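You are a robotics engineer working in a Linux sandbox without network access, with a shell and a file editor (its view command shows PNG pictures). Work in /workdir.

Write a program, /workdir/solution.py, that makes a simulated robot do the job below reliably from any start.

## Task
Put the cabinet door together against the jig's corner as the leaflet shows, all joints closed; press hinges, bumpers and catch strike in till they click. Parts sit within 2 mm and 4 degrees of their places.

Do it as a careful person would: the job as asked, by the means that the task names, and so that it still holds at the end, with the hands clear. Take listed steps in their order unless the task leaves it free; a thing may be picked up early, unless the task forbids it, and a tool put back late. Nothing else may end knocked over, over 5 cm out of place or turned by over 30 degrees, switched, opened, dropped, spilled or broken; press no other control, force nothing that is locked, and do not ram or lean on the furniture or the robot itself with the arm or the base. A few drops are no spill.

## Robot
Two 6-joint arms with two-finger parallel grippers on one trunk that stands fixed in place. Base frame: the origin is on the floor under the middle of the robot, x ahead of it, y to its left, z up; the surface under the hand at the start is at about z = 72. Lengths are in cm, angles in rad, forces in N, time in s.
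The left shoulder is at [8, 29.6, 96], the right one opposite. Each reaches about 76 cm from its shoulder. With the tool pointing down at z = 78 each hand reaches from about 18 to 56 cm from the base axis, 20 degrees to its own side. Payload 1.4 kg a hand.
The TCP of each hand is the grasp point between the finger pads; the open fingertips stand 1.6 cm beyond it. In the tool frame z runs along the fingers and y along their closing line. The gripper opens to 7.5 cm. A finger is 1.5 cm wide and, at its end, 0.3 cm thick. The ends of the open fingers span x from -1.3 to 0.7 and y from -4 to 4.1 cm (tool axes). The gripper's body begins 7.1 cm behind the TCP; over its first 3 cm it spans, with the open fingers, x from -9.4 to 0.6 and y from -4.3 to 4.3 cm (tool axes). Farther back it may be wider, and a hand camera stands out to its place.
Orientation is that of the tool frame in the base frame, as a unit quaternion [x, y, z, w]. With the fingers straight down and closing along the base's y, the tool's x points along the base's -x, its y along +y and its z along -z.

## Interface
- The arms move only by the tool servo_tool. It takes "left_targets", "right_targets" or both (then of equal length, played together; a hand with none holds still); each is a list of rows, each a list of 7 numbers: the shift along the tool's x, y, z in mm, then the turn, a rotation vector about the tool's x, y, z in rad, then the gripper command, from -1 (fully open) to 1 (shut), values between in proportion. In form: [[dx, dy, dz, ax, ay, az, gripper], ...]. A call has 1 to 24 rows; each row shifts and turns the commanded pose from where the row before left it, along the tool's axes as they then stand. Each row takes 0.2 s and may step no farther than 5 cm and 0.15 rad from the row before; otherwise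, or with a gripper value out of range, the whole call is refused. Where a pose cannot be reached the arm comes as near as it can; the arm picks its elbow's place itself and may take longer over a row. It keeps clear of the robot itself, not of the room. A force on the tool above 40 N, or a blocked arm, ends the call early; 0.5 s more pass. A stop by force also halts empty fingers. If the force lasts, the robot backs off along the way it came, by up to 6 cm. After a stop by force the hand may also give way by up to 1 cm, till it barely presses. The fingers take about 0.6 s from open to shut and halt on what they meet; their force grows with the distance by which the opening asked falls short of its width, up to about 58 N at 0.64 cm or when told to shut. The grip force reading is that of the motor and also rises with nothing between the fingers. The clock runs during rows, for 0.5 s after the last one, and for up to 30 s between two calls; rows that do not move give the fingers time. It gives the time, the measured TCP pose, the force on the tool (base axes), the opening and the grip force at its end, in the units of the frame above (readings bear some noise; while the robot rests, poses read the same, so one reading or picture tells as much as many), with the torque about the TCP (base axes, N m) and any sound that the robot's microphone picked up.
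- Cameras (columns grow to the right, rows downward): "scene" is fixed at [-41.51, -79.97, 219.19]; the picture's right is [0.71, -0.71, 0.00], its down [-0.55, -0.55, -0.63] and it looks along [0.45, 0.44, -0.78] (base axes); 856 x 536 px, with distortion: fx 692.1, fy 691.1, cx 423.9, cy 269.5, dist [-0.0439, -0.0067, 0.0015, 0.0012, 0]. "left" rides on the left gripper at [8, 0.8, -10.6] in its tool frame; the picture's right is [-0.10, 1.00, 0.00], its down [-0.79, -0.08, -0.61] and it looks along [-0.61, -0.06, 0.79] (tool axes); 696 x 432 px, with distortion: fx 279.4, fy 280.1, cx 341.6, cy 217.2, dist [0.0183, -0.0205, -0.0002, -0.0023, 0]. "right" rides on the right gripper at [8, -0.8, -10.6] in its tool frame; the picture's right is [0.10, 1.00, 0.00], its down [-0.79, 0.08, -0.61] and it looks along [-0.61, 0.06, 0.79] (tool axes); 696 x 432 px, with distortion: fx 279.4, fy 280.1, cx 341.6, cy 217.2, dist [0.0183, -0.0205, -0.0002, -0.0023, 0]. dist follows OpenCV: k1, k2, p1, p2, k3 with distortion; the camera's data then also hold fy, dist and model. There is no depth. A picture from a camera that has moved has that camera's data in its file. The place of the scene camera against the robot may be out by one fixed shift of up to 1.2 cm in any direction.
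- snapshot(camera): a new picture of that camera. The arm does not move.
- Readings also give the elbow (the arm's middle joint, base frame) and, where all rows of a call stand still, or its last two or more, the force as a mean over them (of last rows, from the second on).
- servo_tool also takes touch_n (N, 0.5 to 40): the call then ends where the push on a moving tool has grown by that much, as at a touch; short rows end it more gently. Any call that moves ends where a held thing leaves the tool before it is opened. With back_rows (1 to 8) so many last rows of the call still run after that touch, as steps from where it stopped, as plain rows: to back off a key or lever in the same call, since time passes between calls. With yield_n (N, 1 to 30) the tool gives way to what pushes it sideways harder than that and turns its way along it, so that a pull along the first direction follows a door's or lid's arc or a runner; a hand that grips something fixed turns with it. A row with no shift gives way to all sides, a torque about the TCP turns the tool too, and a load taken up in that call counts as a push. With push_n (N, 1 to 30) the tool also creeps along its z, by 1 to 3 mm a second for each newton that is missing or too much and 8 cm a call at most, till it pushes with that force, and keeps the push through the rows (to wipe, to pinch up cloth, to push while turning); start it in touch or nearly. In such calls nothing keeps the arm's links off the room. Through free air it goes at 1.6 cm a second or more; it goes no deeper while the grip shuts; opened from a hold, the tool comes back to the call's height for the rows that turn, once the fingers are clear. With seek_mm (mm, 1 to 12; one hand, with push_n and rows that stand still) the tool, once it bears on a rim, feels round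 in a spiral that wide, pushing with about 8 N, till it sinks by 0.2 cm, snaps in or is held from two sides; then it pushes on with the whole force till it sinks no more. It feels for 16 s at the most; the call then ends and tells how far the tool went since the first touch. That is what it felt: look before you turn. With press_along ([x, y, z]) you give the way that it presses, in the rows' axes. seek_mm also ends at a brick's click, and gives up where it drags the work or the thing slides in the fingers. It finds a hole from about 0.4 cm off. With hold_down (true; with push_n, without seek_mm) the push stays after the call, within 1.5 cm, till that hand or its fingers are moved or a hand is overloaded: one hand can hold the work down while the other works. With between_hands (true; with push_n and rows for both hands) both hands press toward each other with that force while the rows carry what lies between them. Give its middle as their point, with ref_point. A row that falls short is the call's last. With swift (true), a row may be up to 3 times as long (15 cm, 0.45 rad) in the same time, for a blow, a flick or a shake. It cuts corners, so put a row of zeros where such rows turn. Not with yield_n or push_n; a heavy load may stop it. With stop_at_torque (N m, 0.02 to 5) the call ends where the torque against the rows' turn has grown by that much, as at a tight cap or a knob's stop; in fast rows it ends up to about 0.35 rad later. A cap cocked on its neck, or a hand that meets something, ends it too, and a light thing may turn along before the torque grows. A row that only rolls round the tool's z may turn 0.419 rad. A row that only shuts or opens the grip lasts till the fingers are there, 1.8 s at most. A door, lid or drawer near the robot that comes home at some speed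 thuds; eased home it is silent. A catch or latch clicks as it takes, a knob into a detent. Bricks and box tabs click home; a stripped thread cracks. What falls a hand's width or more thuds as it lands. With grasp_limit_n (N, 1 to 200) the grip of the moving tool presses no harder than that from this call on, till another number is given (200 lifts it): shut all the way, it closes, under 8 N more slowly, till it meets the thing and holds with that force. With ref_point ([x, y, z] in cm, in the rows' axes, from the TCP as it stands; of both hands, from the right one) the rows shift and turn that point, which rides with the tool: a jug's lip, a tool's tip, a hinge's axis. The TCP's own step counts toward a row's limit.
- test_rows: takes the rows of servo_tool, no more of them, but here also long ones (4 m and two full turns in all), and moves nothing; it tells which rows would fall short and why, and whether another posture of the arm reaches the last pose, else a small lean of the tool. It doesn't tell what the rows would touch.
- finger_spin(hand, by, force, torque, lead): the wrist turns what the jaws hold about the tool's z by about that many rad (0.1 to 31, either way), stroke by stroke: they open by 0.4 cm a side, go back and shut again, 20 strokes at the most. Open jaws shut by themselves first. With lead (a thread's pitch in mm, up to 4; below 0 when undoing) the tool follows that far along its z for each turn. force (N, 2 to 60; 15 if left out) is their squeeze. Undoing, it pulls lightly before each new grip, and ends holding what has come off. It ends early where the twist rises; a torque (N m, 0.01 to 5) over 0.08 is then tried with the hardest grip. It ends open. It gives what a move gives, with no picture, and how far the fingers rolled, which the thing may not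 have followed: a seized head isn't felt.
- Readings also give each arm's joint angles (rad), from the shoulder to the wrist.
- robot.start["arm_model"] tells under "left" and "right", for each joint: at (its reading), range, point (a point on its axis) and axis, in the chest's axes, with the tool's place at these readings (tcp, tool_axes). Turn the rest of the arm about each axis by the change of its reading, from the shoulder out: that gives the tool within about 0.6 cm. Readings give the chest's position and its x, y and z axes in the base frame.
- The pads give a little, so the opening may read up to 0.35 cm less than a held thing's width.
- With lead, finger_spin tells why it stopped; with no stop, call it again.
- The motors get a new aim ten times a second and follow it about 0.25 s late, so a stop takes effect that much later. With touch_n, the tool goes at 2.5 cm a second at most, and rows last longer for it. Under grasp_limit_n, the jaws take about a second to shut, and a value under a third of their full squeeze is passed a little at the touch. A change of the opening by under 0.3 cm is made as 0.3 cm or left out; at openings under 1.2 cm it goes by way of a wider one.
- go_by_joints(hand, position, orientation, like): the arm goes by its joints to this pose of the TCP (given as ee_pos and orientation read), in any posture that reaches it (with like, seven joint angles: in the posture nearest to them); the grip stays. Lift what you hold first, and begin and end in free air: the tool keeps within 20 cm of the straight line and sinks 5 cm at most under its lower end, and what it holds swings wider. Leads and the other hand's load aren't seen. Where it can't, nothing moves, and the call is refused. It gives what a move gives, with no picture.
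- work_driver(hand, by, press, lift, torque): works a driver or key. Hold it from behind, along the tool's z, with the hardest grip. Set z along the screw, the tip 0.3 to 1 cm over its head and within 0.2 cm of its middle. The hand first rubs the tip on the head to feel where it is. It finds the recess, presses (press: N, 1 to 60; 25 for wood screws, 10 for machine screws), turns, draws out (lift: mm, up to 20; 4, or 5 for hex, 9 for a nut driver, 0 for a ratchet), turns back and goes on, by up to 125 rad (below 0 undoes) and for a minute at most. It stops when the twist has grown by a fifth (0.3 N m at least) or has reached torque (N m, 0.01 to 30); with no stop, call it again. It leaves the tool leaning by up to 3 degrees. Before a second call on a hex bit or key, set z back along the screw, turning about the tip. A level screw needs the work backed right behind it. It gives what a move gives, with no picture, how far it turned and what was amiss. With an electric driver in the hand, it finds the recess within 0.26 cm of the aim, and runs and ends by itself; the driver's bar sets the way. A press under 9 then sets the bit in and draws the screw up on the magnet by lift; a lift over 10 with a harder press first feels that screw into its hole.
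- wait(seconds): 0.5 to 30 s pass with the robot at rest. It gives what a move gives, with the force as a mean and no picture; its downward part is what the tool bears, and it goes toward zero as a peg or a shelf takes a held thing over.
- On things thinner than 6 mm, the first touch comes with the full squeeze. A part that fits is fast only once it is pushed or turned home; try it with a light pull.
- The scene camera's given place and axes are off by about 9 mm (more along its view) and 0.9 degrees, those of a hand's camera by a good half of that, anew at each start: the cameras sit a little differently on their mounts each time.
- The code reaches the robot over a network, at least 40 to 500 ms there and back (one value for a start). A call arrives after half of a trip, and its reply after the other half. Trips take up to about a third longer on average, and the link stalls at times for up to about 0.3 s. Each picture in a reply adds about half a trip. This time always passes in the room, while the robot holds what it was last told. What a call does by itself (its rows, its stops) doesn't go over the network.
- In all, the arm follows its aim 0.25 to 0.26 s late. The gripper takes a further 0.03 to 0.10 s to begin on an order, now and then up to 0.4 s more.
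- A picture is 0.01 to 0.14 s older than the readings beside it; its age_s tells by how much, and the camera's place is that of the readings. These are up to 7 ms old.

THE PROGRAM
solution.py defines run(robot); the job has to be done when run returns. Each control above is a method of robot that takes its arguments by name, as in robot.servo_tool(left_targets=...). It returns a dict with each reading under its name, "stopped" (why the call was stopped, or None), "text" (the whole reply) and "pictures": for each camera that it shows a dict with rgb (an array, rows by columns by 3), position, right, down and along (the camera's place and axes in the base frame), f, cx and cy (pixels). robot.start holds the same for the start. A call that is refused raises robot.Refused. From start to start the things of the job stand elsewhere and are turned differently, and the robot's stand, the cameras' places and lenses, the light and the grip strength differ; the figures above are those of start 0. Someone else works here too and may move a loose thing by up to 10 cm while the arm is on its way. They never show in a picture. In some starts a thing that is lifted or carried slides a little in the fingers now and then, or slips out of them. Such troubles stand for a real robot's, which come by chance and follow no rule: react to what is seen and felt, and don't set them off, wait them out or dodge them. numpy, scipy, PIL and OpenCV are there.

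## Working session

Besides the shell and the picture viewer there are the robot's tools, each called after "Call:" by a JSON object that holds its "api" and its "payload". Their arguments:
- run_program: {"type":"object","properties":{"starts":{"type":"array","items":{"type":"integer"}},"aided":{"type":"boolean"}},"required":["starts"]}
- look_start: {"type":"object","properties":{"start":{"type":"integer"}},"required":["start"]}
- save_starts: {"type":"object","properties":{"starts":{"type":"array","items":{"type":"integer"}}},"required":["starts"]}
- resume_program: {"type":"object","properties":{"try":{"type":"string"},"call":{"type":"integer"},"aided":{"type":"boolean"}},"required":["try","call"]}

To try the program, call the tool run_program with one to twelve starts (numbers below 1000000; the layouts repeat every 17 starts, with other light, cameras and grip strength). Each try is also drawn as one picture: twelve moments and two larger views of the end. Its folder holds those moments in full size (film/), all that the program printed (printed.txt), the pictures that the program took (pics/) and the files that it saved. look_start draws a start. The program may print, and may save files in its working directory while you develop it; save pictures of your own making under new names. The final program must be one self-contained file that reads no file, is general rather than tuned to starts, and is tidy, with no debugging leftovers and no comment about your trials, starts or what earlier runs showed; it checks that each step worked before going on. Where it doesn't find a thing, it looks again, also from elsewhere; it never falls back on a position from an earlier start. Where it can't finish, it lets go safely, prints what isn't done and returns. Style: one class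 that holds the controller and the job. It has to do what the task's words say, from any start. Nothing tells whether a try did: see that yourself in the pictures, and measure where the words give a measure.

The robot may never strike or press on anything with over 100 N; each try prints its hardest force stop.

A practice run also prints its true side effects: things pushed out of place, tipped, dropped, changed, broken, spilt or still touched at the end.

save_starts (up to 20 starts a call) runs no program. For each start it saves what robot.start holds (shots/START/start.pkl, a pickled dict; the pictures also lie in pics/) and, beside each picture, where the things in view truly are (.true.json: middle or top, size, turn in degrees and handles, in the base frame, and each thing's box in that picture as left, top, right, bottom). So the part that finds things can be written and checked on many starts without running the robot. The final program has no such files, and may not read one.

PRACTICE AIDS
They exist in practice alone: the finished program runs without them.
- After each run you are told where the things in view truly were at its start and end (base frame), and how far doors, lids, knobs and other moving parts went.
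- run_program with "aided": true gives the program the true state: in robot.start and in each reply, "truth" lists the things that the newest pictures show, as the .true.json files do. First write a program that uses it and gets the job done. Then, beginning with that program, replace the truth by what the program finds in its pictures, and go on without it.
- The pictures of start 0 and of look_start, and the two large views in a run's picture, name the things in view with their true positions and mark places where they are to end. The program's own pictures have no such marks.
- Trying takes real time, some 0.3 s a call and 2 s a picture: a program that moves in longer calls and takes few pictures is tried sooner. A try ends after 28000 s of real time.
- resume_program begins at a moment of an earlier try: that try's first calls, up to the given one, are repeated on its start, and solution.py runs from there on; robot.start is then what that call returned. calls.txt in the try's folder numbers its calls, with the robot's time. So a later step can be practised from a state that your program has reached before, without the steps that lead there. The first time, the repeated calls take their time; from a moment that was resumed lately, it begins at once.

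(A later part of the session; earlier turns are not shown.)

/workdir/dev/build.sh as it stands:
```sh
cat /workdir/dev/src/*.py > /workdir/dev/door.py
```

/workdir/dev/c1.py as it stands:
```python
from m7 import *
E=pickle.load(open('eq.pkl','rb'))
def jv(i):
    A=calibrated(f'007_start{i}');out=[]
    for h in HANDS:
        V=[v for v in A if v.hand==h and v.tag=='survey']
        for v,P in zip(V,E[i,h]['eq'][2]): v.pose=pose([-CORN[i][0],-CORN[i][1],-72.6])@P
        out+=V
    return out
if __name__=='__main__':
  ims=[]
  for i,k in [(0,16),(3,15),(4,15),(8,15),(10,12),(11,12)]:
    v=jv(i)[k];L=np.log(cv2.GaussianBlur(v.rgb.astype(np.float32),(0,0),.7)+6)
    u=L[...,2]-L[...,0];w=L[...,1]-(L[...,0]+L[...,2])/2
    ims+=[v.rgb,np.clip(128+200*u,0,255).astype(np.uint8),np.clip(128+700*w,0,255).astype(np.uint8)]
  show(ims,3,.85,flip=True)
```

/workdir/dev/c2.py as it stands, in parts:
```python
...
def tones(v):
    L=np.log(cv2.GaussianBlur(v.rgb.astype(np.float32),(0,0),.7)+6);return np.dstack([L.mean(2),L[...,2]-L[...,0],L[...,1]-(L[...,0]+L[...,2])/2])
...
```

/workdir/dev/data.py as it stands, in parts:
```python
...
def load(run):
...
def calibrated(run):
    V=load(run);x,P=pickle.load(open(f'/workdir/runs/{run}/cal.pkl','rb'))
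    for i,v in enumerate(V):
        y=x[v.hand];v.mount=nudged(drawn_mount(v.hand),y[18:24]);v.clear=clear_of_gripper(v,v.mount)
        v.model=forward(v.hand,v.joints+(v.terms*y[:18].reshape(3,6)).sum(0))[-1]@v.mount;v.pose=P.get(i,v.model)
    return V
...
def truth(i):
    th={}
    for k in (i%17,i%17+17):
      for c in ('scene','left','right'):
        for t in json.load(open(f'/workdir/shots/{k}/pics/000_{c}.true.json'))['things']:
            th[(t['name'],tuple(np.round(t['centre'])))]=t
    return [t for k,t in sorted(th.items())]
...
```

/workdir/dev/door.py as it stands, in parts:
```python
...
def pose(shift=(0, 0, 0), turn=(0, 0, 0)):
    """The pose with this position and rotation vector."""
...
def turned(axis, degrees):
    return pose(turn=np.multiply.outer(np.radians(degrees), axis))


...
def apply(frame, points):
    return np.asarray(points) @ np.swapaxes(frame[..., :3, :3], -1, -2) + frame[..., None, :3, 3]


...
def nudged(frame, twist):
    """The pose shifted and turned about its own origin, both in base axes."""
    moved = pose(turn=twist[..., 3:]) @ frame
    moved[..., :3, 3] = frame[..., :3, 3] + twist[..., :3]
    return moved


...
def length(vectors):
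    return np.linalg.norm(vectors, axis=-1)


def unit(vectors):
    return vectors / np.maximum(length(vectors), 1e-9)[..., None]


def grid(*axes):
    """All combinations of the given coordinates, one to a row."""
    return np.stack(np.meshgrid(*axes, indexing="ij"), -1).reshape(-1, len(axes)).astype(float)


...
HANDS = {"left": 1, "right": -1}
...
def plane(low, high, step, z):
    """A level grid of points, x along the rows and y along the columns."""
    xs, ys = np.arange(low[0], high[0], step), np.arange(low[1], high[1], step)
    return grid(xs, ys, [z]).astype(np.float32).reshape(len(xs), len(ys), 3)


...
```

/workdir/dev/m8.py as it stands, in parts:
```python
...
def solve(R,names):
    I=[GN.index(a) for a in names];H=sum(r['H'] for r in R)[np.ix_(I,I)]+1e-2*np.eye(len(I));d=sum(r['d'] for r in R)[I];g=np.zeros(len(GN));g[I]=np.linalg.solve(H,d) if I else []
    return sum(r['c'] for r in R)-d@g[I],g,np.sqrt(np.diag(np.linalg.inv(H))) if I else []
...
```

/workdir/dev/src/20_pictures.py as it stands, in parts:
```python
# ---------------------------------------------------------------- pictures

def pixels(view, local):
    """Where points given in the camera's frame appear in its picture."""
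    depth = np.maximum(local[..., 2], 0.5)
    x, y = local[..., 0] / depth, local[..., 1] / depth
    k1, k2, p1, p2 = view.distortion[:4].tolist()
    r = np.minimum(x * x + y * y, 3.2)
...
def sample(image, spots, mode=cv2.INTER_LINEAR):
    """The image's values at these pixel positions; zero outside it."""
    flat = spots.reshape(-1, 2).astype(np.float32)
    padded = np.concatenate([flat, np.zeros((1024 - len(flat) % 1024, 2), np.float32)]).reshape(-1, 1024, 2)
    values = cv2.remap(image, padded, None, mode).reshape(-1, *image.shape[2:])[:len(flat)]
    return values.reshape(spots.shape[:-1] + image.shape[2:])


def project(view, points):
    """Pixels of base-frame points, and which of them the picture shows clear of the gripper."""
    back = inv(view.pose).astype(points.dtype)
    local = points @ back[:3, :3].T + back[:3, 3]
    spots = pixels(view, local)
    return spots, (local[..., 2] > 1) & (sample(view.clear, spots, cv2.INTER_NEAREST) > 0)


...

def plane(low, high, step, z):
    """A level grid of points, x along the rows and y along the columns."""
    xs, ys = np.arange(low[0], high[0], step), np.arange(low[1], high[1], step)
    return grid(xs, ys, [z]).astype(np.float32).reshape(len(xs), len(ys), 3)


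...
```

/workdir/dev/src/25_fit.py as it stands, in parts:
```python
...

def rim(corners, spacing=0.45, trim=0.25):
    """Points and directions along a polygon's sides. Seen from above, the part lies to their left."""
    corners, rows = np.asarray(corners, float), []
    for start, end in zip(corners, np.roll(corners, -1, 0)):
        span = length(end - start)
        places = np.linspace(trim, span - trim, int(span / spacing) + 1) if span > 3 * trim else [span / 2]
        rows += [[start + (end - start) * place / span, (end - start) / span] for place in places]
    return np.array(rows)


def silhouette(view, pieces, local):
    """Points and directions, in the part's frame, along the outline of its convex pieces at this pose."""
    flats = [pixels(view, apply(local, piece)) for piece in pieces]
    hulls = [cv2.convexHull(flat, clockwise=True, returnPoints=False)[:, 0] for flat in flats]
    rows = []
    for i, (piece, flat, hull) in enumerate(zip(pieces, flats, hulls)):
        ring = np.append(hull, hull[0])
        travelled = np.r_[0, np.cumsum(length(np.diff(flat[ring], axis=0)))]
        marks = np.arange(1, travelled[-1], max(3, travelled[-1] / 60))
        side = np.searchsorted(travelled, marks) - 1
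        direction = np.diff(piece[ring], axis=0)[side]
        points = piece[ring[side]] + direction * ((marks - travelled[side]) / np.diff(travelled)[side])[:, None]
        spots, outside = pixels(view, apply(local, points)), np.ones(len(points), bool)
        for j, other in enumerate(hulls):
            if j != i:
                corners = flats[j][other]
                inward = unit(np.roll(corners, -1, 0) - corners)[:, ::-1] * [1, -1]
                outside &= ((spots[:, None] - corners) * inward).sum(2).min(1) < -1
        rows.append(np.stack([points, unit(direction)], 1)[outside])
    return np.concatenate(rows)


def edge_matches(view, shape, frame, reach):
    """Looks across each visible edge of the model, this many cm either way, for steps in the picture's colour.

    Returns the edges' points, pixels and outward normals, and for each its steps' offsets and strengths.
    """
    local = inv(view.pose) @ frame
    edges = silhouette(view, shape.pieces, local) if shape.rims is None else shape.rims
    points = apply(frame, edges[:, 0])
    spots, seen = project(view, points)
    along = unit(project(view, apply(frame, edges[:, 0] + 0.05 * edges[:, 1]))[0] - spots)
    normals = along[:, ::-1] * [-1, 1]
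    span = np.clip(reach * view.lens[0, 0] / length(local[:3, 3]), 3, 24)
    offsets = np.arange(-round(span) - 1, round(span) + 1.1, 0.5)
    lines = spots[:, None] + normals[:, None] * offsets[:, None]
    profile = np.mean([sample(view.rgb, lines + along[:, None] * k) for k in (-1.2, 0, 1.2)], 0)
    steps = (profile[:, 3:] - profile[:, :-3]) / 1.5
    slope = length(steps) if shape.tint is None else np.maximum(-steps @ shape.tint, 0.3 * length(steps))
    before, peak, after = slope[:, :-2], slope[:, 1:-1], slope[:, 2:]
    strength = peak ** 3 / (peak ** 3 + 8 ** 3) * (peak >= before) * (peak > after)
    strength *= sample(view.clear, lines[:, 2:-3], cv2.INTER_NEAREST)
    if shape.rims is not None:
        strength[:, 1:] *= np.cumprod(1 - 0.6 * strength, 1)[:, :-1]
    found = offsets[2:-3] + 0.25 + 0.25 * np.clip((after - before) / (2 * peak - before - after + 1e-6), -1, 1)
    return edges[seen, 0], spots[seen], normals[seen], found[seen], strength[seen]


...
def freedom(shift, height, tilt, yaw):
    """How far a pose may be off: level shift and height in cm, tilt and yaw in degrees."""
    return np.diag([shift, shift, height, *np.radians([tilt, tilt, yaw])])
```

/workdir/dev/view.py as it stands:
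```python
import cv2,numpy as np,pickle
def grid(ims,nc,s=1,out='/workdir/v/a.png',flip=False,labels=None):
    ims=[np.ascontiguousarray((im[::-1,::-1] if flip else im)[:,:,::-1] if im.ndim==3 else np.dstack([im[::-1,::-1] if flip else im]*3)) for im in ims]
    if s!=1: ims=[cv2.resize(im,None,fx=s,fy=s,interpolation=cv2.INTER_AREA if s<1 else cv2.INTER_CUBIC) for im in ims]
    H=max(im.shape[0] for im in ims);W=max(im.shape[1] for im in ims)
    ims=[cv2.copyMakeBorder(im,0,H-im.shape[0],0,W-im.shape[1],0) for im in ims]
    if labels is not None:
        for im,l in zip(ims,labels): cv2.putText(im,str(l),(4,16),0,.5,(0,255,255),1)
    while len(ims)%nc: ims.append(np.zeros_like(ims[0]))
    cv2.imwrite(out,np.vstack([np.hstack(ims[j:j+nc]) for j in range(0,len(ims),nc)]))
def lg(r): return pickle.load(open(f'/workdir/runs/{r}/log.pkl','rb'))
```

View /workdir/v/a.png

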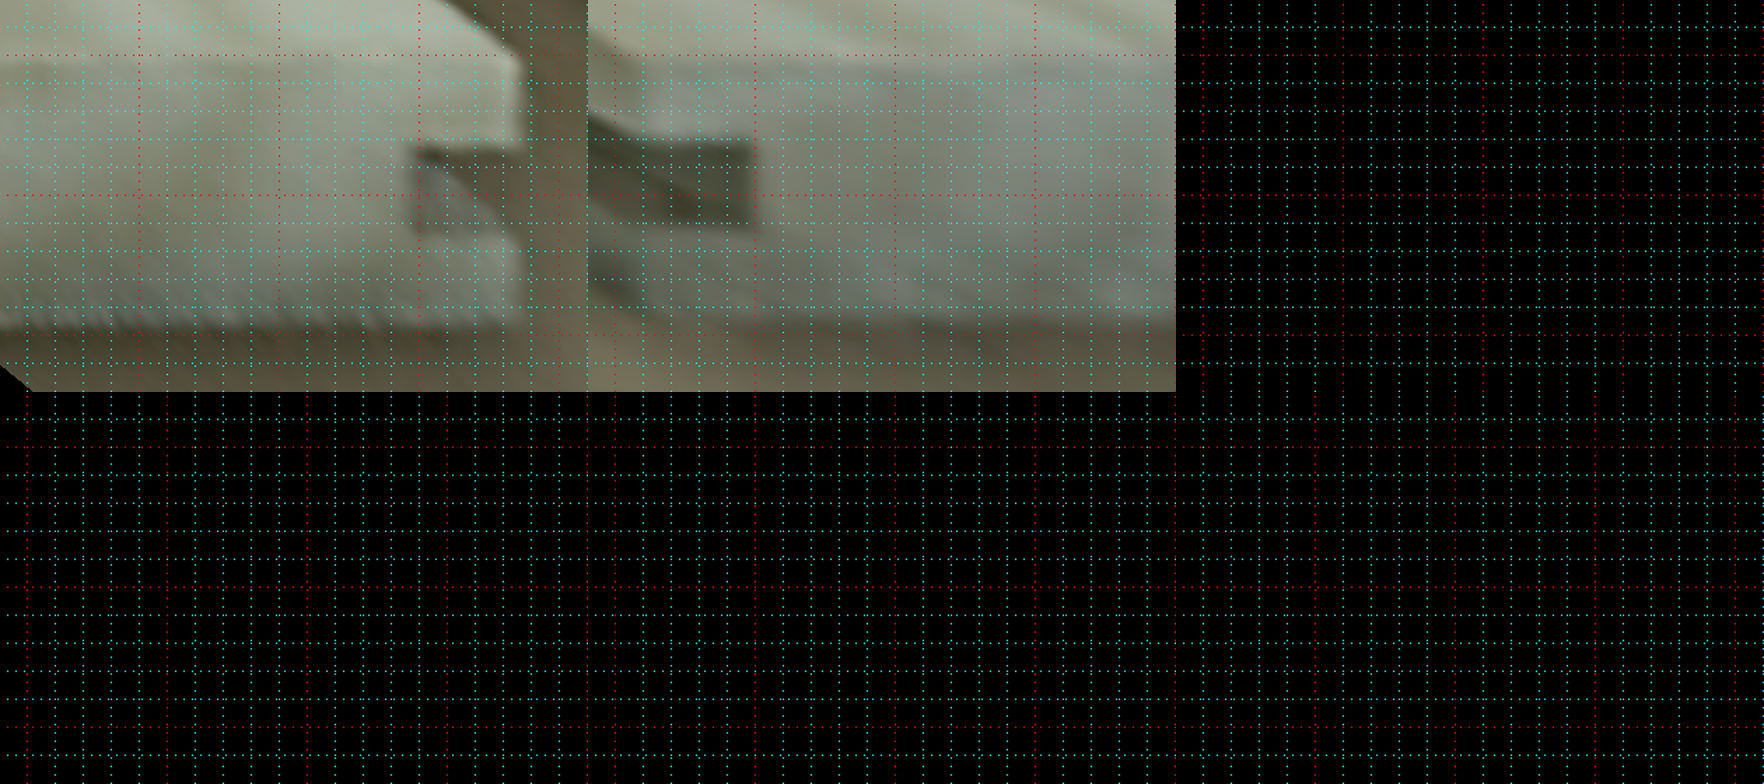

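```bash
cd /workdir/dev; cat > src/15_parts.py <<'E'
# ---------------------------------------------------------------- the parts
# The jig's frame is the world: its origin is the inner corner on the plate, x runs to the far fence, y to the left one.

BENCH = -0.6
TABLE, WOOD, WHITE, PLATE, METAL, RUBBER = range(6)


def box(x, y, z, bevel=0.0):
    cuts = (1 - np.eye(3)) * bevel if bevel else np.zeros((1, 3))
    return np.concatenate([grid(*([low + cut, high - cut] for (low, high), cut in zip((x, y, z), row))) for row in cuts])


def lathe(profile, x=0.0, y=0.0, sides=16):
    """Points round an upright axis; the profile lists radii and heights."""
    angles = np.arange(sides) * 2 * np.pi / sides
    return np.array([[x + r * np.cos(angle), y - r * np.sin(angle), z] for r, z in profile for angle in angles])


def rim(corners, closed=True, spacing=0.45, trim=0.25):
    """Points and directions along a polygon's sides. Seen from above, the light face lies to their left."""
    corners, rows = np.asarray(corners, float), []
    for start, end in zip(corners[:None if closed else -1], np.roll(corners, -1, 0)):
        span = length(end - start)
        places = np.linspace(trim, span - trim, int(span / spacing) + 1) if span > 3 * trim else [span / 2]
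        rows += [[start + (end - start) * place / span, (end - start) / span] for place in places]
    return np.array(rows)


def top_rim(piece):
    (x0, y0, _), (x1, y1, z) = piece.min(0), piece.max(0)
    return rim([[x0, y0, z], [x1, y0, z], [x1, y1, z], [x0, y1, z]])


def shape(name, colour, pieces, rests=(0,), rims=None, **more):
    """A kind of thing: convex pieces, and the tilts about its y at which it rests, as poses on the level z = 0."""
    points = np.concatenate(pieces)
    rests = [pose(-apply(tilt, points)[:, 2].min() * Z) @ tilt for tilt in turned(Y, rests)]
    return SimpleNamespace(name=name, colour=colour, pieces=pieces, points=points, rests=rests, rims=rims, **more)


def board(name, colour, size, holes=(), groove=None, tongues=()):
    """A flat part with holes (x, y, radius) in its top. Its marks are spots that look darker than those beside them."""
    half = np.array(size) / 2
    body = box(*np.column_stack([-half, half]))
    rims = [top_rim(body)] + [rim(lathe([(r, half[2])], x, y, 24 if r > 1 else 8)) for x, y, r in holes]
    marks = [[[x, y, half[2]], (r + 0.5) * X, Z] for x, y, r in holes]
    if groove is not None:
        along = np.cross(groove, Z) * half
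        marks += [[groove * half + along * part + 0.1 * Z, 0.58 * Z, groove] for part in (-0.7, -0.35, 0, 0.35, 0.7)]
    return shape(name, colour, [body, *tongues], rims=np.concatenate(rims), half=half, marks=np.array(marks))


HINGE_STILE = board("hinge stile", WOOD, (5.5, 28, 1.9), groove=-X,
                    holes=[hole for y in (-8, 8) for hole in ((0.5, y, 1.75), (-0.45, y - 2.35, 0.4), (-0.45, y + 2.35, 0.4))])
CATCH_STILE = board("catch stile", WOOD, (5.5, 28, 1.9), groove=X, holes=[(-1, y, 0.41) for y in (-11.5, 0, 11.5)])
RAIL = board("rail", WOOD, (12, 5, 1.9), groove=-Y, tongues=[box((-6.7, 6.7), (-1.75, 2.5), (-0.3, 0.3))])
PLANK = board("plank", WHITE, (4.4, 19.4, 0.6))
BLOCK = board("block", WOOD, (2.5, 13, 1.8))
HINGE = shape("hinge", METAL, rests=(0, -105), pieces=[
    lathe([(1.53, -1.2), (1.73, -0.95), (1.73, 0)]), lathe([(1.88, 0), (1.88, 0.1)]), box((-1.9, 0.3), (-3.1, 3.1), (0, 0.1)),
    *(lathe([(0.28, -1), (0.39, -0.8), (0.39, 0)], -0.95, y, 8) for y in (-2.35, 2.35)),
    box((0.27, 0.95), (-0.64, 0.64), (0, 2)), box((-0.1, 1.3), (-0.85, 0.85), (1.5, 6.6), 0.12)])
BUMPER = shape("bumper", RUBBER, rests=(-90, 0, 180), pieces=[
    lathe([(0.7, 0), (0.7, 0.85), (0.5, 1.1)]), lathe([(0.3, -0.9), (0.4, -0.75), (0.4, 0)])])
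STRIKE = shape("catch strike", METAL, rests=(0, -90, 180), pieces=[
    lathe([(0.9, 0), (0.9, 0.93), (0.84, 1)]), lathe([(0.32, -0.8), (0.4, -0.68), (0.4, 0)])])
STRIPS = [box((-16.72, -6.3), (y - 0.6, y + 0.6), (0, 0.62)) for y in (-9, -19)]
FENCES = [box((0, 1.5), (-30.5, 1.5), (0, 1.2)), box((-26.5, 0), (0, 1.5), (0, 1.2))]
JIG = shape("jig", PLATE, [box((-26.5, 1.5), (-30.5, 1.5), (BENCH, 0)), *STRIPS, *FENCES], rims=np.concatenate(
    [*map(top_rim, STRIPS), rim([[-26.5, -0.5, 0], [-26.5, -30.5, 0], [-0.5, -30.5, 0]][::-1], False),
     rim([[0.07, -0.5, 0], [0.07, -29.5, 0]], False)]))
E
python - <<'E'
s=open('src/25_fit.py').read()
i=s.index('def rim(');j=s.index('def silhouette(')
s=s[:i]+s[j:]
k=s.index('def edge_matches(')
s=s[:k]+'''def edge_matches(view, kind, frame, reach):
    """Looks across each visible edge of the model, this many cm either way, for steps in the picture's tones.

    Returns the edges' points, pixels and outward normals, and for each its steps' offsets and strengths.
    """
    local = inv(view.pose) @ frame
    edges = silhouette(view, kind.pieces, local) if kind.rims is None else kind.rims
    edges = edges[project(view, apply(frame, edges[:, 0]))[1]]
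    spots = pixels(view, apply(local, edges[:, 0]))
    along = unit(pixels(view, apply(local, edges[:, 0] + 0.05 * edges[:, 1])) - spots)
    normals = along[:, ::-1] * [-1, 1]
    span = np.clip(reach * view.lens[0, 0] / length(local[:3, 3]), 3, 24)
    offsets = np.arange(-round(span) - 1, round(span) + 1.1, 0.5)
    lines = spots[:, None] + normals[:, None] * offsets[:, None]
    profile = np.mean([sample(view.tones, lines + along[:, None] * k) for k in (-1.2, 0, 1.2)], 0)
    steps = (profile[:, :-3] - profile[:, 3:]) / 1.5
    slope = np.maximum(steps @ TINTS[kind.colour], 0.25 * length(steps))
    before, peak, after = slope[:, :-2], slope[:, 1:-1], slope[:, 2:]
    strength = peak ** 3 / (peak ** 3 + 8 ** 3) * (peak >= before) * (peak > after)
    strength *= sample(view.clear, lines[:, 2:-3], cv2.INTER_NEAREST)
    if kind.rims is not None:
        strength[:, 1:] *= np.cumprod(1 - 0.6 * strength, 1)[:, :-1]
    found = offsets[2:-3] + 0.25 + 0.25 * np.clip((after - before) / (2 * peak - before - after + 1e-6), -1, 1)
    return edges[:, 0], spots, normals, found, strength


def edge_equations(view, frame, matches, blur):
    """Normal equations for the twist that takes the frame's edges to their matches, and which are there already."""
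    points, spots, normals, found, strength = matches
    points = apply(frame, points)
    local = apply(inv(view.pose), points)
    scale = view.lens[0, 0] / length(local)[:, None]
    gaps = found - ((pixels(view, local) - spots) * normals).sum(1, keepdims=True)
    likely = strength * np.exp(-0.5 * (gaps / np.maximum(blur * scale, 0.8)) ** 2)
    weight = likely.sum(1) / (likely.sum(1) + 0.1) / (1 + (0.06 * scale[:, 0]) ** 2)
    error = (likely * gaps).sum(1) / (likely.sum(1) + 1e-9)
    across = np.column_stack([normals, -(normals * local[:, :2]).sum(1) / local[:, 2]]) @ view.pose[:3, :3].T
    rows = np.column_stack([across, np.cross(points - frame[:3, 3], across)]) * view.lens[0, 0] / local[:, 2:]
    hits = np.minimum(2 * (strength * (np.abs(gaps) < np.maximum(1.2, 0.07 * scale))).sum(1), 1)
    return rows.T * weight @ rows, rows.T @ (weight * error), hits


def stages(reach):
    """How far edges are looked for, and how widely their matches are then weighed, from coarse to fine."""
    return (reach, np.array([0.6, 0.4, 0.25]) * reach), (reach / 2, np.array([0.15, 0.08, 0.05]) * reach), (0.15, [0.02] * 2)


def fit_edges(kind, guess, views, freedom, reach=0.6):
    """The pose near the guess at which the model's edges lie on the pictures', and the share of them that do.

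    The rows of freedom are the twists by which the guess may be off.
    """
    state = np.zeros(len(freedom))
    for span, blurs in stages(reach):
        matches = [edge_matches(view, kind, nudged(guess, state @ freedom), span) for view in views]
        for blur in blurs:
            frame = nudged(guess, state @ freedom)
            normal, drive, hits = zip(*(edge_equations(view, frame, *pair, blur) for view, *pair in zip(views, matches)))
            normal = freedom @ sum(normal) @ freedom.T + np.eye(len(state))
            state = state + np.linalg.solve(normal, freedom @ sum(drive) - state)
    return nudged(guess, state @ freedom), np.concatenate([*hits, np.zeros(5)]).mean()


def loose(shift, height, tilt, yaw):
    """How far a pose may be off: level shift and height in cm, tilt and yaw in degrees."""
    return np.diag([shift, shift, height, *np.radians([tilt, tilt, yaw])])
'''
open('src/25_fit.py','w').write(s)
E
sed -n 1,30p src/25_fit.py | head -5
```

```text
# ---------------------------------------------------------------- fitting a part's edges to pictures

def silhouette(view, pieces, local):
    """Points and directions, in the part's frame, along the outline of its convex pieces at this pose."""
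    flats = [pixels(view, apply(local, piece)) for piece in pieces]
```

```bash
cd /workdir/dev; cat > c3.py <<'E'
from c1 import *
def tones(v):
    L=np.log(cv2.GaussianBlur(v.rgb.astype(np.float32),(0,0),.7)+6);return np.dstack([L.mean(2),L[...,2]-L[...,0],L[...,1]-(L[...,0]+L[...,2])/2])
for i in (0,3,4,8,11):
    V=jv(i)
    for h in HANDS:
        W=[v for v in V if v.hand==h];P=plane([-28,-70],[18,32],.5,-.6);A=np.array([np.where(project(v,P)[1][...,None],sample(tones(v),project(v,P)[0]),np.nan) for v in W]);M=np.nanmedian(A,0)
        u=np.nanpercentile(A[...,1],10);tb=M[...,1]<u+.08
        print(i,h[0],'u10 %.2f'%u,'exp',np.array([np.nanmedian((a-M)[tb][:,0]) for a in A]).round(2),'u',np.array([np.nanmedian((a-M)[tb][:,1]) for a in A]).round(2)[:6],'tb',np.nanpercentile(M[tb][:,0],[5,50,95]).round(2),np.nanpercentile(A[...,1],[2,5,20,30]).round(2))
E
cp door.py door_old.py; python c3.py 2>/dev/null
```

```text
0 l u10 -0.46 exp [ 0.01 -0.01  0.   -0.03 -0.04  0.11 -0.06 -0.07  0.    0.05 -0.02] u [ 0.    0.   -0.   -0.01  0.    0.04] tb [3.66 4.27 4.65] [-0.55 -0.5  -0.41 -0.33]
0 r u10 -0.44 exp [-0.    0.    0.02 -0.02 -0.01  0.03  0.01 -0.02 -0.04  0.    0.03] u [ 0.    0.01  0.03 -0.    0.    0.  ] tb [3.47 4.31 4.64] [-0.5  -0.46 -0.41 -0.38]
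3 l u10 -0.51 exp [ 0.01  0.    0.    0.   -0.03  0.04 -0.05  0.    0.   -0.    0.05] u [ 0.    0.    0.   -0.01 -0.01  0.03] tb [3.24 4.06 4.42] [-0.72 -0.59 -0.44 -0.36]
3 r u10 -0.46 exp [-0.   -0.03  0.08 -0.01  0.03  0.09 -0.14  0.    0.    0.02 -0.04] u [-0.    0.01  0.1  -0.   -0.    0.01] tb [3.63 4.23 4.68] [-0.52 -0.49 -0.42 -0.38]
4 l u10 -0.41 exp [-0.02 -0.    0.   -0.06  0.    0.08 -0.06  0.    0.12 -0.24  0.08] u [ 0.    0.    0.01 -0.    0.    0.01] tb [3.26 4.18 4.54] [-0.58 -0.49 -0.35 -0.31]
4 r u10 -0.55 exp [-0.09  0.    0.09  0.    0.    0.01  0.01  0.   -0.1  -0.15  0.03] u [-0.    0.01  0.03 -0.   -0.    0.  ] tb [3.51 4.53 4.83] [-0.65 -0.59 -0.5  -0.46]
8 l u10 -0.49 exp [ 0.    0.03  0.   -0.05 -0.    0.12 -0.03  0.03  0.    0.03  0.05] u [-0.    0.    0.   -0.01  0.    0.08] tb [3.14 3.96 4.45] [-0.65 -0.55 -0.43 -0.39]
8 r u10 -0.55 exp [ 0.   -0.04  0.    0.    0.02  0.11 -0.01  0.03 -0.02 -0.06 -0.01] u [-0.01  0.    0.01 -0.    0.    0.01] tb [3.04 3.87 4.16] [-0.69 -0.62 -0.51 -0.47]
11 l u10 -0.43 exp [ 0.02  0.02 -0.06 -0.03 -0.07  0.27  0.   -0.01  0.05 -0.    0.  ] u [-0.    0.    0.   -0.   -0.    0.15] tb [3.26 4.13 4.65] [-0.58 -0.49 -0.37 -0.29]
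11 r u10 -0.43 exp [ 0.02 -0.05  0.   -0.    0.03  0.03 -0.01 -0.01 -0.05 -0.05  0.01] u [0.   0.   0.01 0.   0.   0.01] tb [3.34 4.36 4.64] [-0.49 -0.45 -0.4  -0.37]
```

```bash
cd /workdir/dev; python - <<'E'
s=open('src/20_pictures.py').read()
s=s.replace('''def plane(low, high, step, z):''','''def log_tones(rgb):
    """Brightness, blueness and greenness, as logarithms: a shadow changes the first one alone."""
    logs = np.log(rgb.astype(np.float32) + 6)
    return logs @ np.array([[1 / 3, -1, -0.5], [1 / 3, 0, 1], [1 / 3, 1, -0.5]], np.float32)


def bench_tone(views):
    """The log_tones of the brown bench top as one camera sees it."""
    tones = log_tones(np.concatenate([cv2.blur(view.rgb, (3, 3))[::6, ::6].reshape(-1, 3) for view in views]))
    brown = np.abs(tones[:, 1] - np.percentile(tones[:, 1], 12)) < 0.06
    return np.median(tones[brown], 0)


def toned(rgb, bench):
    """The picture in brightness, blueness and greenness, scaled so that the bench top reads BENCH_TONE."""
    tones = log_tones(cv2.GaussianBlur(rgb.astype(np.float32), (0, 0), 0.6)) - bench
    tones[..., 0] = np.exp(tones[..., 0]) - 1
    return np.clip(BENCH_TONE + 0.5 + tones * np.float32([BENCH_TONE[0], 100, 100]), 0, 255).astype(np.uint8)


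def likeness(tones, colour):
    """From 0 to 1, how much these tones look like that material."""
    light, blue, green = np.moveaxis(tones.astype(np.float32) - BENCH_TONE, -1, 0)

    def above(values, low, high):
        return np.clip((values - low) / (high - low), 0, 1)

    if colour == TABLE:
        return above(blue, 30, 15) * above(green, -11, -6)
    if colour == WOOD:
        return above(light + blue, -10, 90) * above(blue, 48, 36)
    if colour == WHITE:
        return above(light, 5, 50) * above(blue, 30, 45)
    if colour == PLATE:
        return above(green, -4, -10) * above(light, 10, -15)
    if colour == METAL:
        return above(blue - 12 * above(light, 0, -20), 25, 45)
    return above(blue, 45, 70) * above(light, 10, -10)


def plane(low, high, step, z):''')
s=s.replace('''# ---------------------------------------------------------------- pictures
''','''# ---------------------------------------------------------------- pictures

BENCH_TONE = np.float32([55, 100, 128])
# By material: how its tones step at its outline, from outside to inside.
TINTS = {WOOD: [2, 0, 0], WHITE: [1, 0.5, 0], PLATE: [2, 0, 0], METAL: [0, 1, 0], RUBBER: [-0.3, 1, 0]}

''')
open('src/20_pictures.py','w').write(s)
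s=open('src/25_fit.py').read()
s=s.replace("0.25 * length(steps)","0.4 * length(steps)").replace("""profile = np.mean([sample(view.tones, lines + along[:, None] * k) for k in (-1.2, 0, 1.2)], 0)""","""profile = np.mean([sample(view.tones, lines + along[:, None] * k) for k in (-1.2, 0, 1.2)], 0, np.float32)""")
open('src/25_fit.py','w').write(s)
s=open('src/15_parts.py').read()
s=s.replace("rim([[-26.5, -0.5, 0], [-26.5, -30.5, 0], [-0.5, -30.5, 0]][::-1], False)","rim([[-0.5, -30.5, 0], [-26.5, -30.5, 0], [-26.5, -0.5, 0]], False)")
open('src/15_parts.py','w').write(s)
E
sh build.sh; cat > d2.py <<'E'
from data import *
CORN={0:(45,23.5),1:(55,18.5),2:(55,18.5),3:(60,18.5),4:(50,13.5),7:(50,13.5),5:(45,28.5),6:(45,13.5),8:(50,28.5),9:(50,28.5),10:(55,33.5),11:(45,33.5),12:(50,23.5),13:(50,23.5),14:(50,23.5),15:(50,33.5),16:(50,23.5)}
def jv(i):
    E=pickle.load(open('/workdir/dev/eq.pkl','rb'));A=calibrated(f'007_start{i}');out=[]
    for h in HANDS:
        V=[v for v in A if v.hand==h and v.tag=='survey'];b=bench_tone(V)
        for v,P in zip(V,E[i,h]['eq'][2]): v.pose=pose([-CORN[i][0],-CORN[i][1],-72.6])@P;v.tones=toned(v.rgb,b);v.b=b
        out+=V
    return out
KN={'hinge stile':HINGE_STILE,'catch stile':CATCH_STILE,'door rail':RAIL,'door plank':PLANK,'cup hinge':HINGE,'press-in bumper':BUMPER,'catch strike':STRIKE}
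def jt(i): return [(KN[t['name']],np.array(t['centre'])-[CORN[i][0],CORN[i][1]+.4,72.6],t) for t in truth(i) if t['name'] in KN]
E
python - <<'E'
from d2 import *
ims=[]
for i in (0,5,8,4):
    V=jv(i);print(V[0].b,V[-1].b)
    def fused(z,cols):
        P=plane([-33,-78],[25,38],.2,z);acc=0;n=0
        for v in V:
            s,ok=project(v,P);t=sample(v.tones,s);w=ok/(length(P-v.pose[:3,3])**2)
            acc=acc+np.dstack([likeness(t,c) for c in cols])*w[...,None];n=n+w
        return (255*acc/(n[...,None]+1e-9)).astype(np.uint8)[::-1,::-1]
    ims+=[fused(-.6,(TABLE,PLATE,RUBBER)),fused(1.2,(WOOD,WOOD,WHITE)),fused(.4,(METAL,METAL,RUBBER))]
show(ims,3,1.1)
E
```

```text
[ 4.326 -0.422  0.132] [ 4.404 -0.405  0.131]
[ 4.232 -0.293  0.145] [ 4.495 -0.498  0.148]
[ 4.23  -0.405  0.136] [ 3.952 -0.511  0.156]
[ 4.373 -0.338  0.153] [ 4.603 -0.506  0.131]
```

View /workdir/v/a.png

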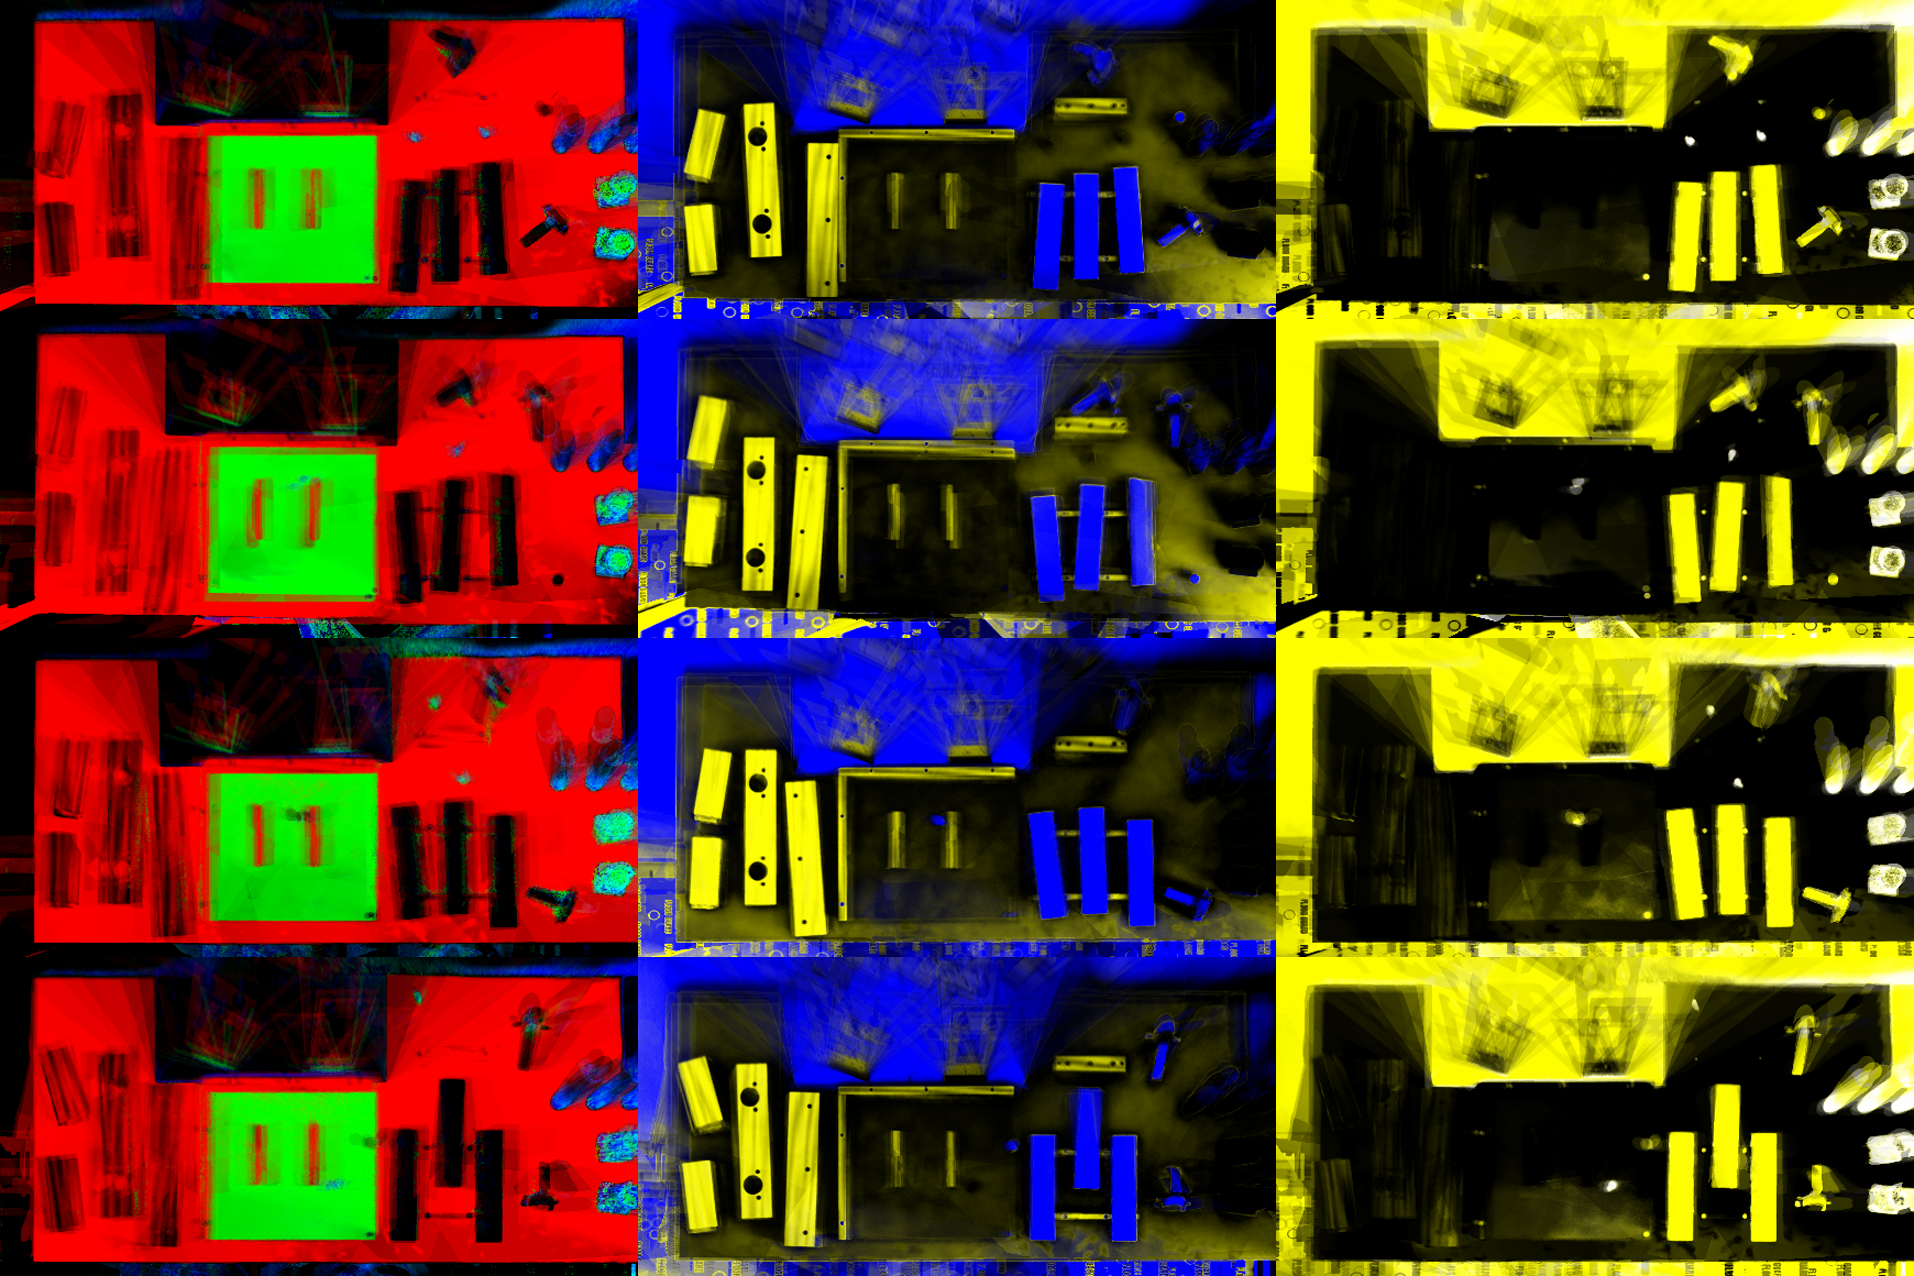

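```bash
cd /workdir/dev; python - <<'E'
s=open('src/20_pictures.py').read()
s=s.replace('''    tones = log_tones(np.concatenate([cv2.blur(view.rgb, (3, 3))[::6, ::6].reshape(-1, 3) for view in views]))
    brown = np.abs(tones[:, 1] - np.percentile(tones[:, 1], 12)) < 0.06
    return np.median(tones[brown], 0)''','''    sights = [(view, *project(view, points)) for view in views]
    tones = log_tones(np.concatenate([sample(cv2.blur(view.rgb, (3, 3)), spots[seen]) for view, spots, seen in sights]))
    brown = np.abs(tones[:, 1] - np.percentile(tones[:, 1], 12)) < 0.06
    return np.median(tones[brown], 0)''').replace('def bench_tone(views):\n    """The log_tones of the brown bench top as one camera sees it."""','def bench_tone(views, points):\n    """The log_tones of the bench top, the brownest thing among these points, as one camera sees it."""')
s=s.replace("blue - 12 * above(light, 0, -20), 25, 45","blue - 22 * above(light, 5, -25), 25, 45")
open('src/20_pictures.py','w').write(s)
s=open('d2.py').read()
s=s.replace("b=bench_tone(V)\n        for v,P in zip(V,E[i,h]['eq'][2]): v.pose","b=bench_tone(V,plane([25,25*HANDS[h]-30],[62,25*HANDS[h]+30],.7,72))\n        for v,P in zip(V,E[i,h]['eq'][2]): v.pose")
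open('d2.py','w').write(s)
E
cat > src/30_find.py <<'E'
# ---------------------------------------------------------------- finding parts

def overhead(views, colour, points):
    """The likeness to a material at these points, as a mean over the views; the nearer ones count more."""
    total, weights = np.zeros((2, *points.shape[:-1]), np.float32)
    for view in views:
        spots, seen = project(view, points)
        weight = 1 / ((points[seen] - np.float32(view.pose[:3, 3])) ** 2).sum(1)
        total[seen] += weight * likeness(sample(view.tones, spots[seen]), colour)
        weights[seen] += weight
    return total / (weights + 1e-5)


def footprint(image, low, cell, pieces, value=1):
    """Fills in the plan of convex pieces on a map that begins at low."""
    for piece in pieces:
        outline = cv2.convexHull(np.round((piece[:, 1::-1] - low[::-1]) / cell * 16).astype(np.int32))
        cv2.fillConvexPoly(image, outline, value, shift=4)
    return image


def placed(thing):
    return [apply(thing.pose, piece) for piece in thing.kind.pieces]


def proposals(kind, views, low, high, level, known, count):
    """Rough poses, the best first, at which the kind's plan stands out from what lies round it."""
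    radius = length(kind.points).max()
    cell = np.clip(radius / 25, 0.15, 0.3)
    rests = [pose(level * Z) @ rest for rest in kind.rests]
    height = level + (2 * kind.half[2] if kind.rims is not None else np.ptp(kind.points[:, 0]) / 2)
    points = plane(low, high, cell, height)
    likely = overhead(views, kind.colour, points)
    footprint(likely, low, cell, [piece for thing in known if thing.kind is not JIG for piece in placed(thing)], 0)
    size = int(radius / cell) + 8
    padded = np.pad(likely, size)
    frames = [turned(Z, heading) @ rest for rest in rests for heading in np.linspace(0, 360, int(8 * radius) + 4, False)]
    best, which = np.zeros_like(likely), np.zeros(likely.shape, int)
    for index, frame in enumerate(frames):
        pieces = [apply(frame, piece) for piece in kind.pieces[:1 if kind.rims is not None else None]]
        inside = footprint(np.zeros((2 * size + 1,) * 2, np.float32), np.full(2, -size * cell), cell, pieces)
        band = cv2.dilate(inside, np.ones((3, 3)), iterations=4) - inside
        score = cv2.matchTemplate(padded, inside / inside.sum() - band / band.sum(), cv2.TM_CCORR)
        which[score > best] = index
        best = np.maximum(best, score)
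    found = []
    for _ in range(count):
        at = np.unravel_index(best.argmax(), best.shape)
        found.append((pose(points[at] * [1, 1, 0]) @ frames[which[at]], best[at]))
        best[length(points - points[at]) < max(1.5, np.ptp(kind.points[:, :2], axis=0).min())] = 0
    return found
E
sh build.sh; python - <<'E'
from d2 import *
for i in range(12):
    V=jv(i);T=jt(i);known=[];lo,hi=np.array([-31,-72.]),np.array([23,34.]);t0=time.time();line=f'{i} '
    for kind,n in ((HINGE_STILE,2),(PLANK,3),(RAIL,2),(BLOCK,1),(HINGE,2),(BUMPER,2),(STRIKE,1)):
        F=proposals(kind,V,lo,hi,-.2 if kind in(PLANK,) else -.5,known,n+2);line+=f'\n   {kind.name[:6]:7}'
        for k,(f,s) in enumerate(F):
            c=apply(f,[(kind.points.min(0)+kind.points.max(0))/2])[0];d=min([length((c-p)[:2]) for kk,p,t in T if kk is kind or (kind is HINGE_STILE and kk is CATCH_STILE)]+[99])
            line+=('| ' if k==n else '')+'%.2f'%s+('(%.1f) '%d if d<2.5 else '[%.0f,%.0f] '%tuple(c[:2]))
            if k<n: known.append(SimpleNamespace(kind=kind,pose=f))
    print(line.replace('\n   ',' '),'%.1fs'%(time.time()-t0))
E
```

```text
0  hinge  0.65(1.7) 0.56(1.6) | 0.51[-10,26] 0.49[-2,16]  plank  0.75(1.8) 0.74(1.8) 0.72(1.7) | 0.56[13,32] 0.52[-11,-51]  rail   0.72(1.8) 0.71(2.0) | 0.36[-24,26] 0.35[3,24]  block  0.39[6,-44] | 0.34[0,-14] 0.34[0,-11]  hinge  0.69(1.9) 0.59[-1,-71] | 0.57[-5,32] 0.56[21,-69]  bumper 0.78(2.0) 0.76(2.0) | 0.60[-21,-71] 0.55[-12,-71]  catch  0.62[-30,27] | 0.60(1.2) 0.60[-30,33]  6.7s
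1  hinge  0.77(1.9) 0.65(2.1) | 0.60[-9,6] 0.56[-20,6]  plank  0.72(1.6) 0.71(1.5) 0.66(1.5) | 0.57[13,32] 0.52[-24,-55]  rail   0.74(1.7) 0.68(2.4) | 0.37[-26,25] 0.36[-5,25]  block  0.43[-0,-15] | 0.43[-0,-12] 0.42[-0,-17]  hinge  0.69(2.2) 0.65[-2,-70] | 0.64(1.9) 0.59[-10,-70]  bumper 0.65(1.7) 0.64(1.5) | 0.55[-2,-63] 0.49[22,-71]  catch  0.50[22,33] | 0.50[-3,-50] 0.50[22,-71]  6.6s
2  hinge  0.73(1.7) 0.59(1.8) | 0.56[-19,9] 0.55[-8,9]  plank  0.76(1.6) 0.73(1.4) 0.73(1.4) | 0.56[13,32] 0.54[21,24]  rail   0.69(1.7) 0.62[8,23] | 0.37[-27,26] 0.33[4,26]  block  0.47[5,-44] | 0.46[-0,-24] 0.43[-0,-19]  hinge  0.65(1.7) 0.61(1.9) | 0.59[-2,-70] 0.57[-11,-70]  bumper 0.55(1.4) 0.52[-2,-62] | 0.50[-3,-69] 0.45[-2,-16]  catch  0.52[1,-42] | 0.51[-30,33] 0.50[22,33]  6.1s
3  hinge  0.73(1.8) 0.61(1.9) | 0.56[-20,7] 0.55[-8,8]  plank  0.70(1.6) 0.70(1.5) 0.70(1.6) | 0.54[13,32] 0.51[-9,-43]  rail   0.65(2.0) 0.63(2.4) | 0.35[-4,26] 0.32[6,24]  block  0.48[-0,-12] | 0.47[-0,-15] 0.46[-0,-17]  hinge  0.66[-10,-70] 0.58[-2,-70] | 0.56(1.4) 0.55[20,-70]  bumper 0.56(1.6) 0.52(1.3) | 0.51[-21,-71] 0.48[-2,-63]  catch  0.52[-15,-59] | 0.50[22,33] 0.50[22,-71]  6.4s
4  hinge  0.77(1.6) 0.63(1.9) | 0.57[-8,8] 0.55[-19,8]  plank  0.80(1.7) 0.78(1.8) 0.76(1.6) | 0.57[-21,-36] 0.57[-21,-51]  rail   0.67(2.2) 0.63(1.7) | 0.34[-5,25] 0.33[5,28]  block  0.47[5,-44] | 0.39[-20,0] 0.38[-17,0]  hinge  0.64[-10,-70] 0.57[-20,-70] | 0.55[21,-70] 0.54[-2,-70]  bumper 0.59(1.4) 0.48[-2,-63] | 0.47[1,-71] 0.46[-3,-69]  catch  0.61[4,-57] | 0.50[22,33] 0.50[22,-71]  6.2s
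5  hinge  0.72(0.3) 0.64(0.2) | 0.57[-8,7] 0.55[-19,8]  plank  0.75(1.4) 0.74(1.4) 0.69(1.5) | 0.68[13,32] 0.61[3,32]  rail   0.68(0.4) 0.64(1.0) | 0.35[-25,-69] 0.32[9,24]  block  0.39[5,-44] | 0.38[-30,-0] 0.37[-30,3]  hinge  0.65[-29,30] 0.63[-1,-71] | 0.61[-29,10] 0.60[-29,18]  bumper 0.61(1.7) 0.61[-12,-71] | 0.60[-21,-71] 0.56[22,-71]  catch  0.64[-22,-63] | 0.59[-21,-71] 0.53[22,-71]  5.8s
6  hinge  0.65(1.7) 0.61(1.5) | 0.50[-9,6] 0.50[-8,16]  plank  0.80(1.5) 0.79(1.6) 0.78(1.6) | 0.56[-21,-45] 0.54[-12,-45]  rail   0.74(1.8) 0.67(2.1) | 0.35[4,15] 0.33[-10,24]  block  0.44[6,-44] | 0.34[6,-47] 0.33[0,-13]  hinge  0.59[21,-69] 0.55[-10,-70] | 0.54[20,32] 0.53[-2,-65]  bumper 0.72(1.8) 0.60[-21,-71] | 0.53[22,-65] 0.53(2.2)  catch  0.60[9,-54] | 0.53[-17,-71] 0.51[22,-65]  5.6s
7  hinge  0.77(1.7) 0.62(1.8) | 0.57[-8,8] 0.55[-20,7]  plank  0.75(1.5) 0.72(1.5) 0.72(1.7) | 0.52[-23,-50] 0.52[-22,-36]  rail   0.72(1.8) 0.64(2.4) | 0.39[-28,-66] 0.35[-27,26]  block  0.50[5,-44] | 0.41[0,-24] 0.40[-0,-14]  hinge  0.59[-10,-70] 0.59(1.9) | 0.57(1.7) 0.55[-2,-70]  bumper 0.57[-20,-71] 0.53(2.0) | 0.53[-2,-63] 0.46(1.8)  catch  0.59[2,-48] | 0.55(1.2) 0.51[8,-56]  5.7s
8  hinge  0.68(1.9) 0.53(1.6) | 0.52[-10,8] 0.51[-17,16]  plank  0.79(1.7) 0.76(1.6) 0.74(1.7) | 0.65[21,24] 0.60[13,32]  rail   0.47[-28,16] 0.47(2.3) | 0.40[-28,25] 0.39(1.5)  block  0.61[-0,-12] | 0.60[-0,-15] 0.60[-0,-8]  hinge  0.75(1.6) 0.65[-1,-71] | 0.60[-10,-70] 0.57[21,-70]  bumper 0.68(1.7) 0.54[-21,-71] | 0.53[-3,-63] 0.53[-8,-71]  catch  0.54[-19,-71] | 0.54[-9,-71] 0.52[3,-71]  4.8s
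9  hinge  0.77(1.6) 0.67(1.7) | 0.56[-20,7] 0.55[-8,6]  plank  0.77(1.6) 0.76(1.5) 0.75(1.6) | 0.65[13,32] 0.59[6,32]  rail   0.69(2.0) 0.58[12,22] | 0.35[7,21] 0.32[-13,25]  block  0.39[0,-24] | 0.39[5,-44] 0.38[-0,-17]  hinge  0.63[-1,-71] 0.63(1.7) | 0.58[-10,-70] 0.56[21,-70]  bumper 0.67[-21,-71] 0.62(1.5) | 0.59(2.0) 0.53[-2,-63]  catch  0.60[8,-56] | 0.57[-12,-71] 0.52[22,-71]  5.7s
10  hinge  0.79(1.7) 0.66(1.7) | 0.59[-20,6] 0.57[-8,6]  plank  0.70(1.1) 0.69(0.8) 0.67(1.0) | 0.64[13,32] 0.61[21,-50]  rail   0.67(2.0) 0.66(2.5) | 0.34[2,24] 0.33[-26,26]  block  0.48[-0,-16] | 0.47[-0,-19] 0.47[-0,-14]  hinge  0.62(0.9) 0.59[-9,-70] | 0.58[-1,-70] 0.55[20,-70]  bumper 0.51[-20,-71] 0.51(1.6) | 0.50(1.2) 0.49[-2,-69]  catch  0.60[-7,-26] | 0.50[22,-71] 0.50[22,33]  5.8s
11  hinge  0.78(1.6) 0.71(1.7) | 0.57[-8,8] 0.55[-19,8]  plank  0.80(1.6) 0.76(1.6) 0.75(1.4) | 0.63[13,32] 0.58[-21,-56]  rail   0.77(1.8) 0.70(2.3) | 0.40[-25,25] 0.38[-1,25]  block  0.43[6,-44] | 0.39[-30,27] 0.39[-16,0]  hinge  0.62[3,-54] 0.61[-1,-71] | 0.56[21,-69] 0.55[13,-46]  bumper 0.67(1.9) 0.63[-21,-71] | 0.62(1.4) 0.61[-12,-71]  catch  0.63[-1,-13] | 0.62[-12,-71] 0.58[22,-71]  5.4s
```

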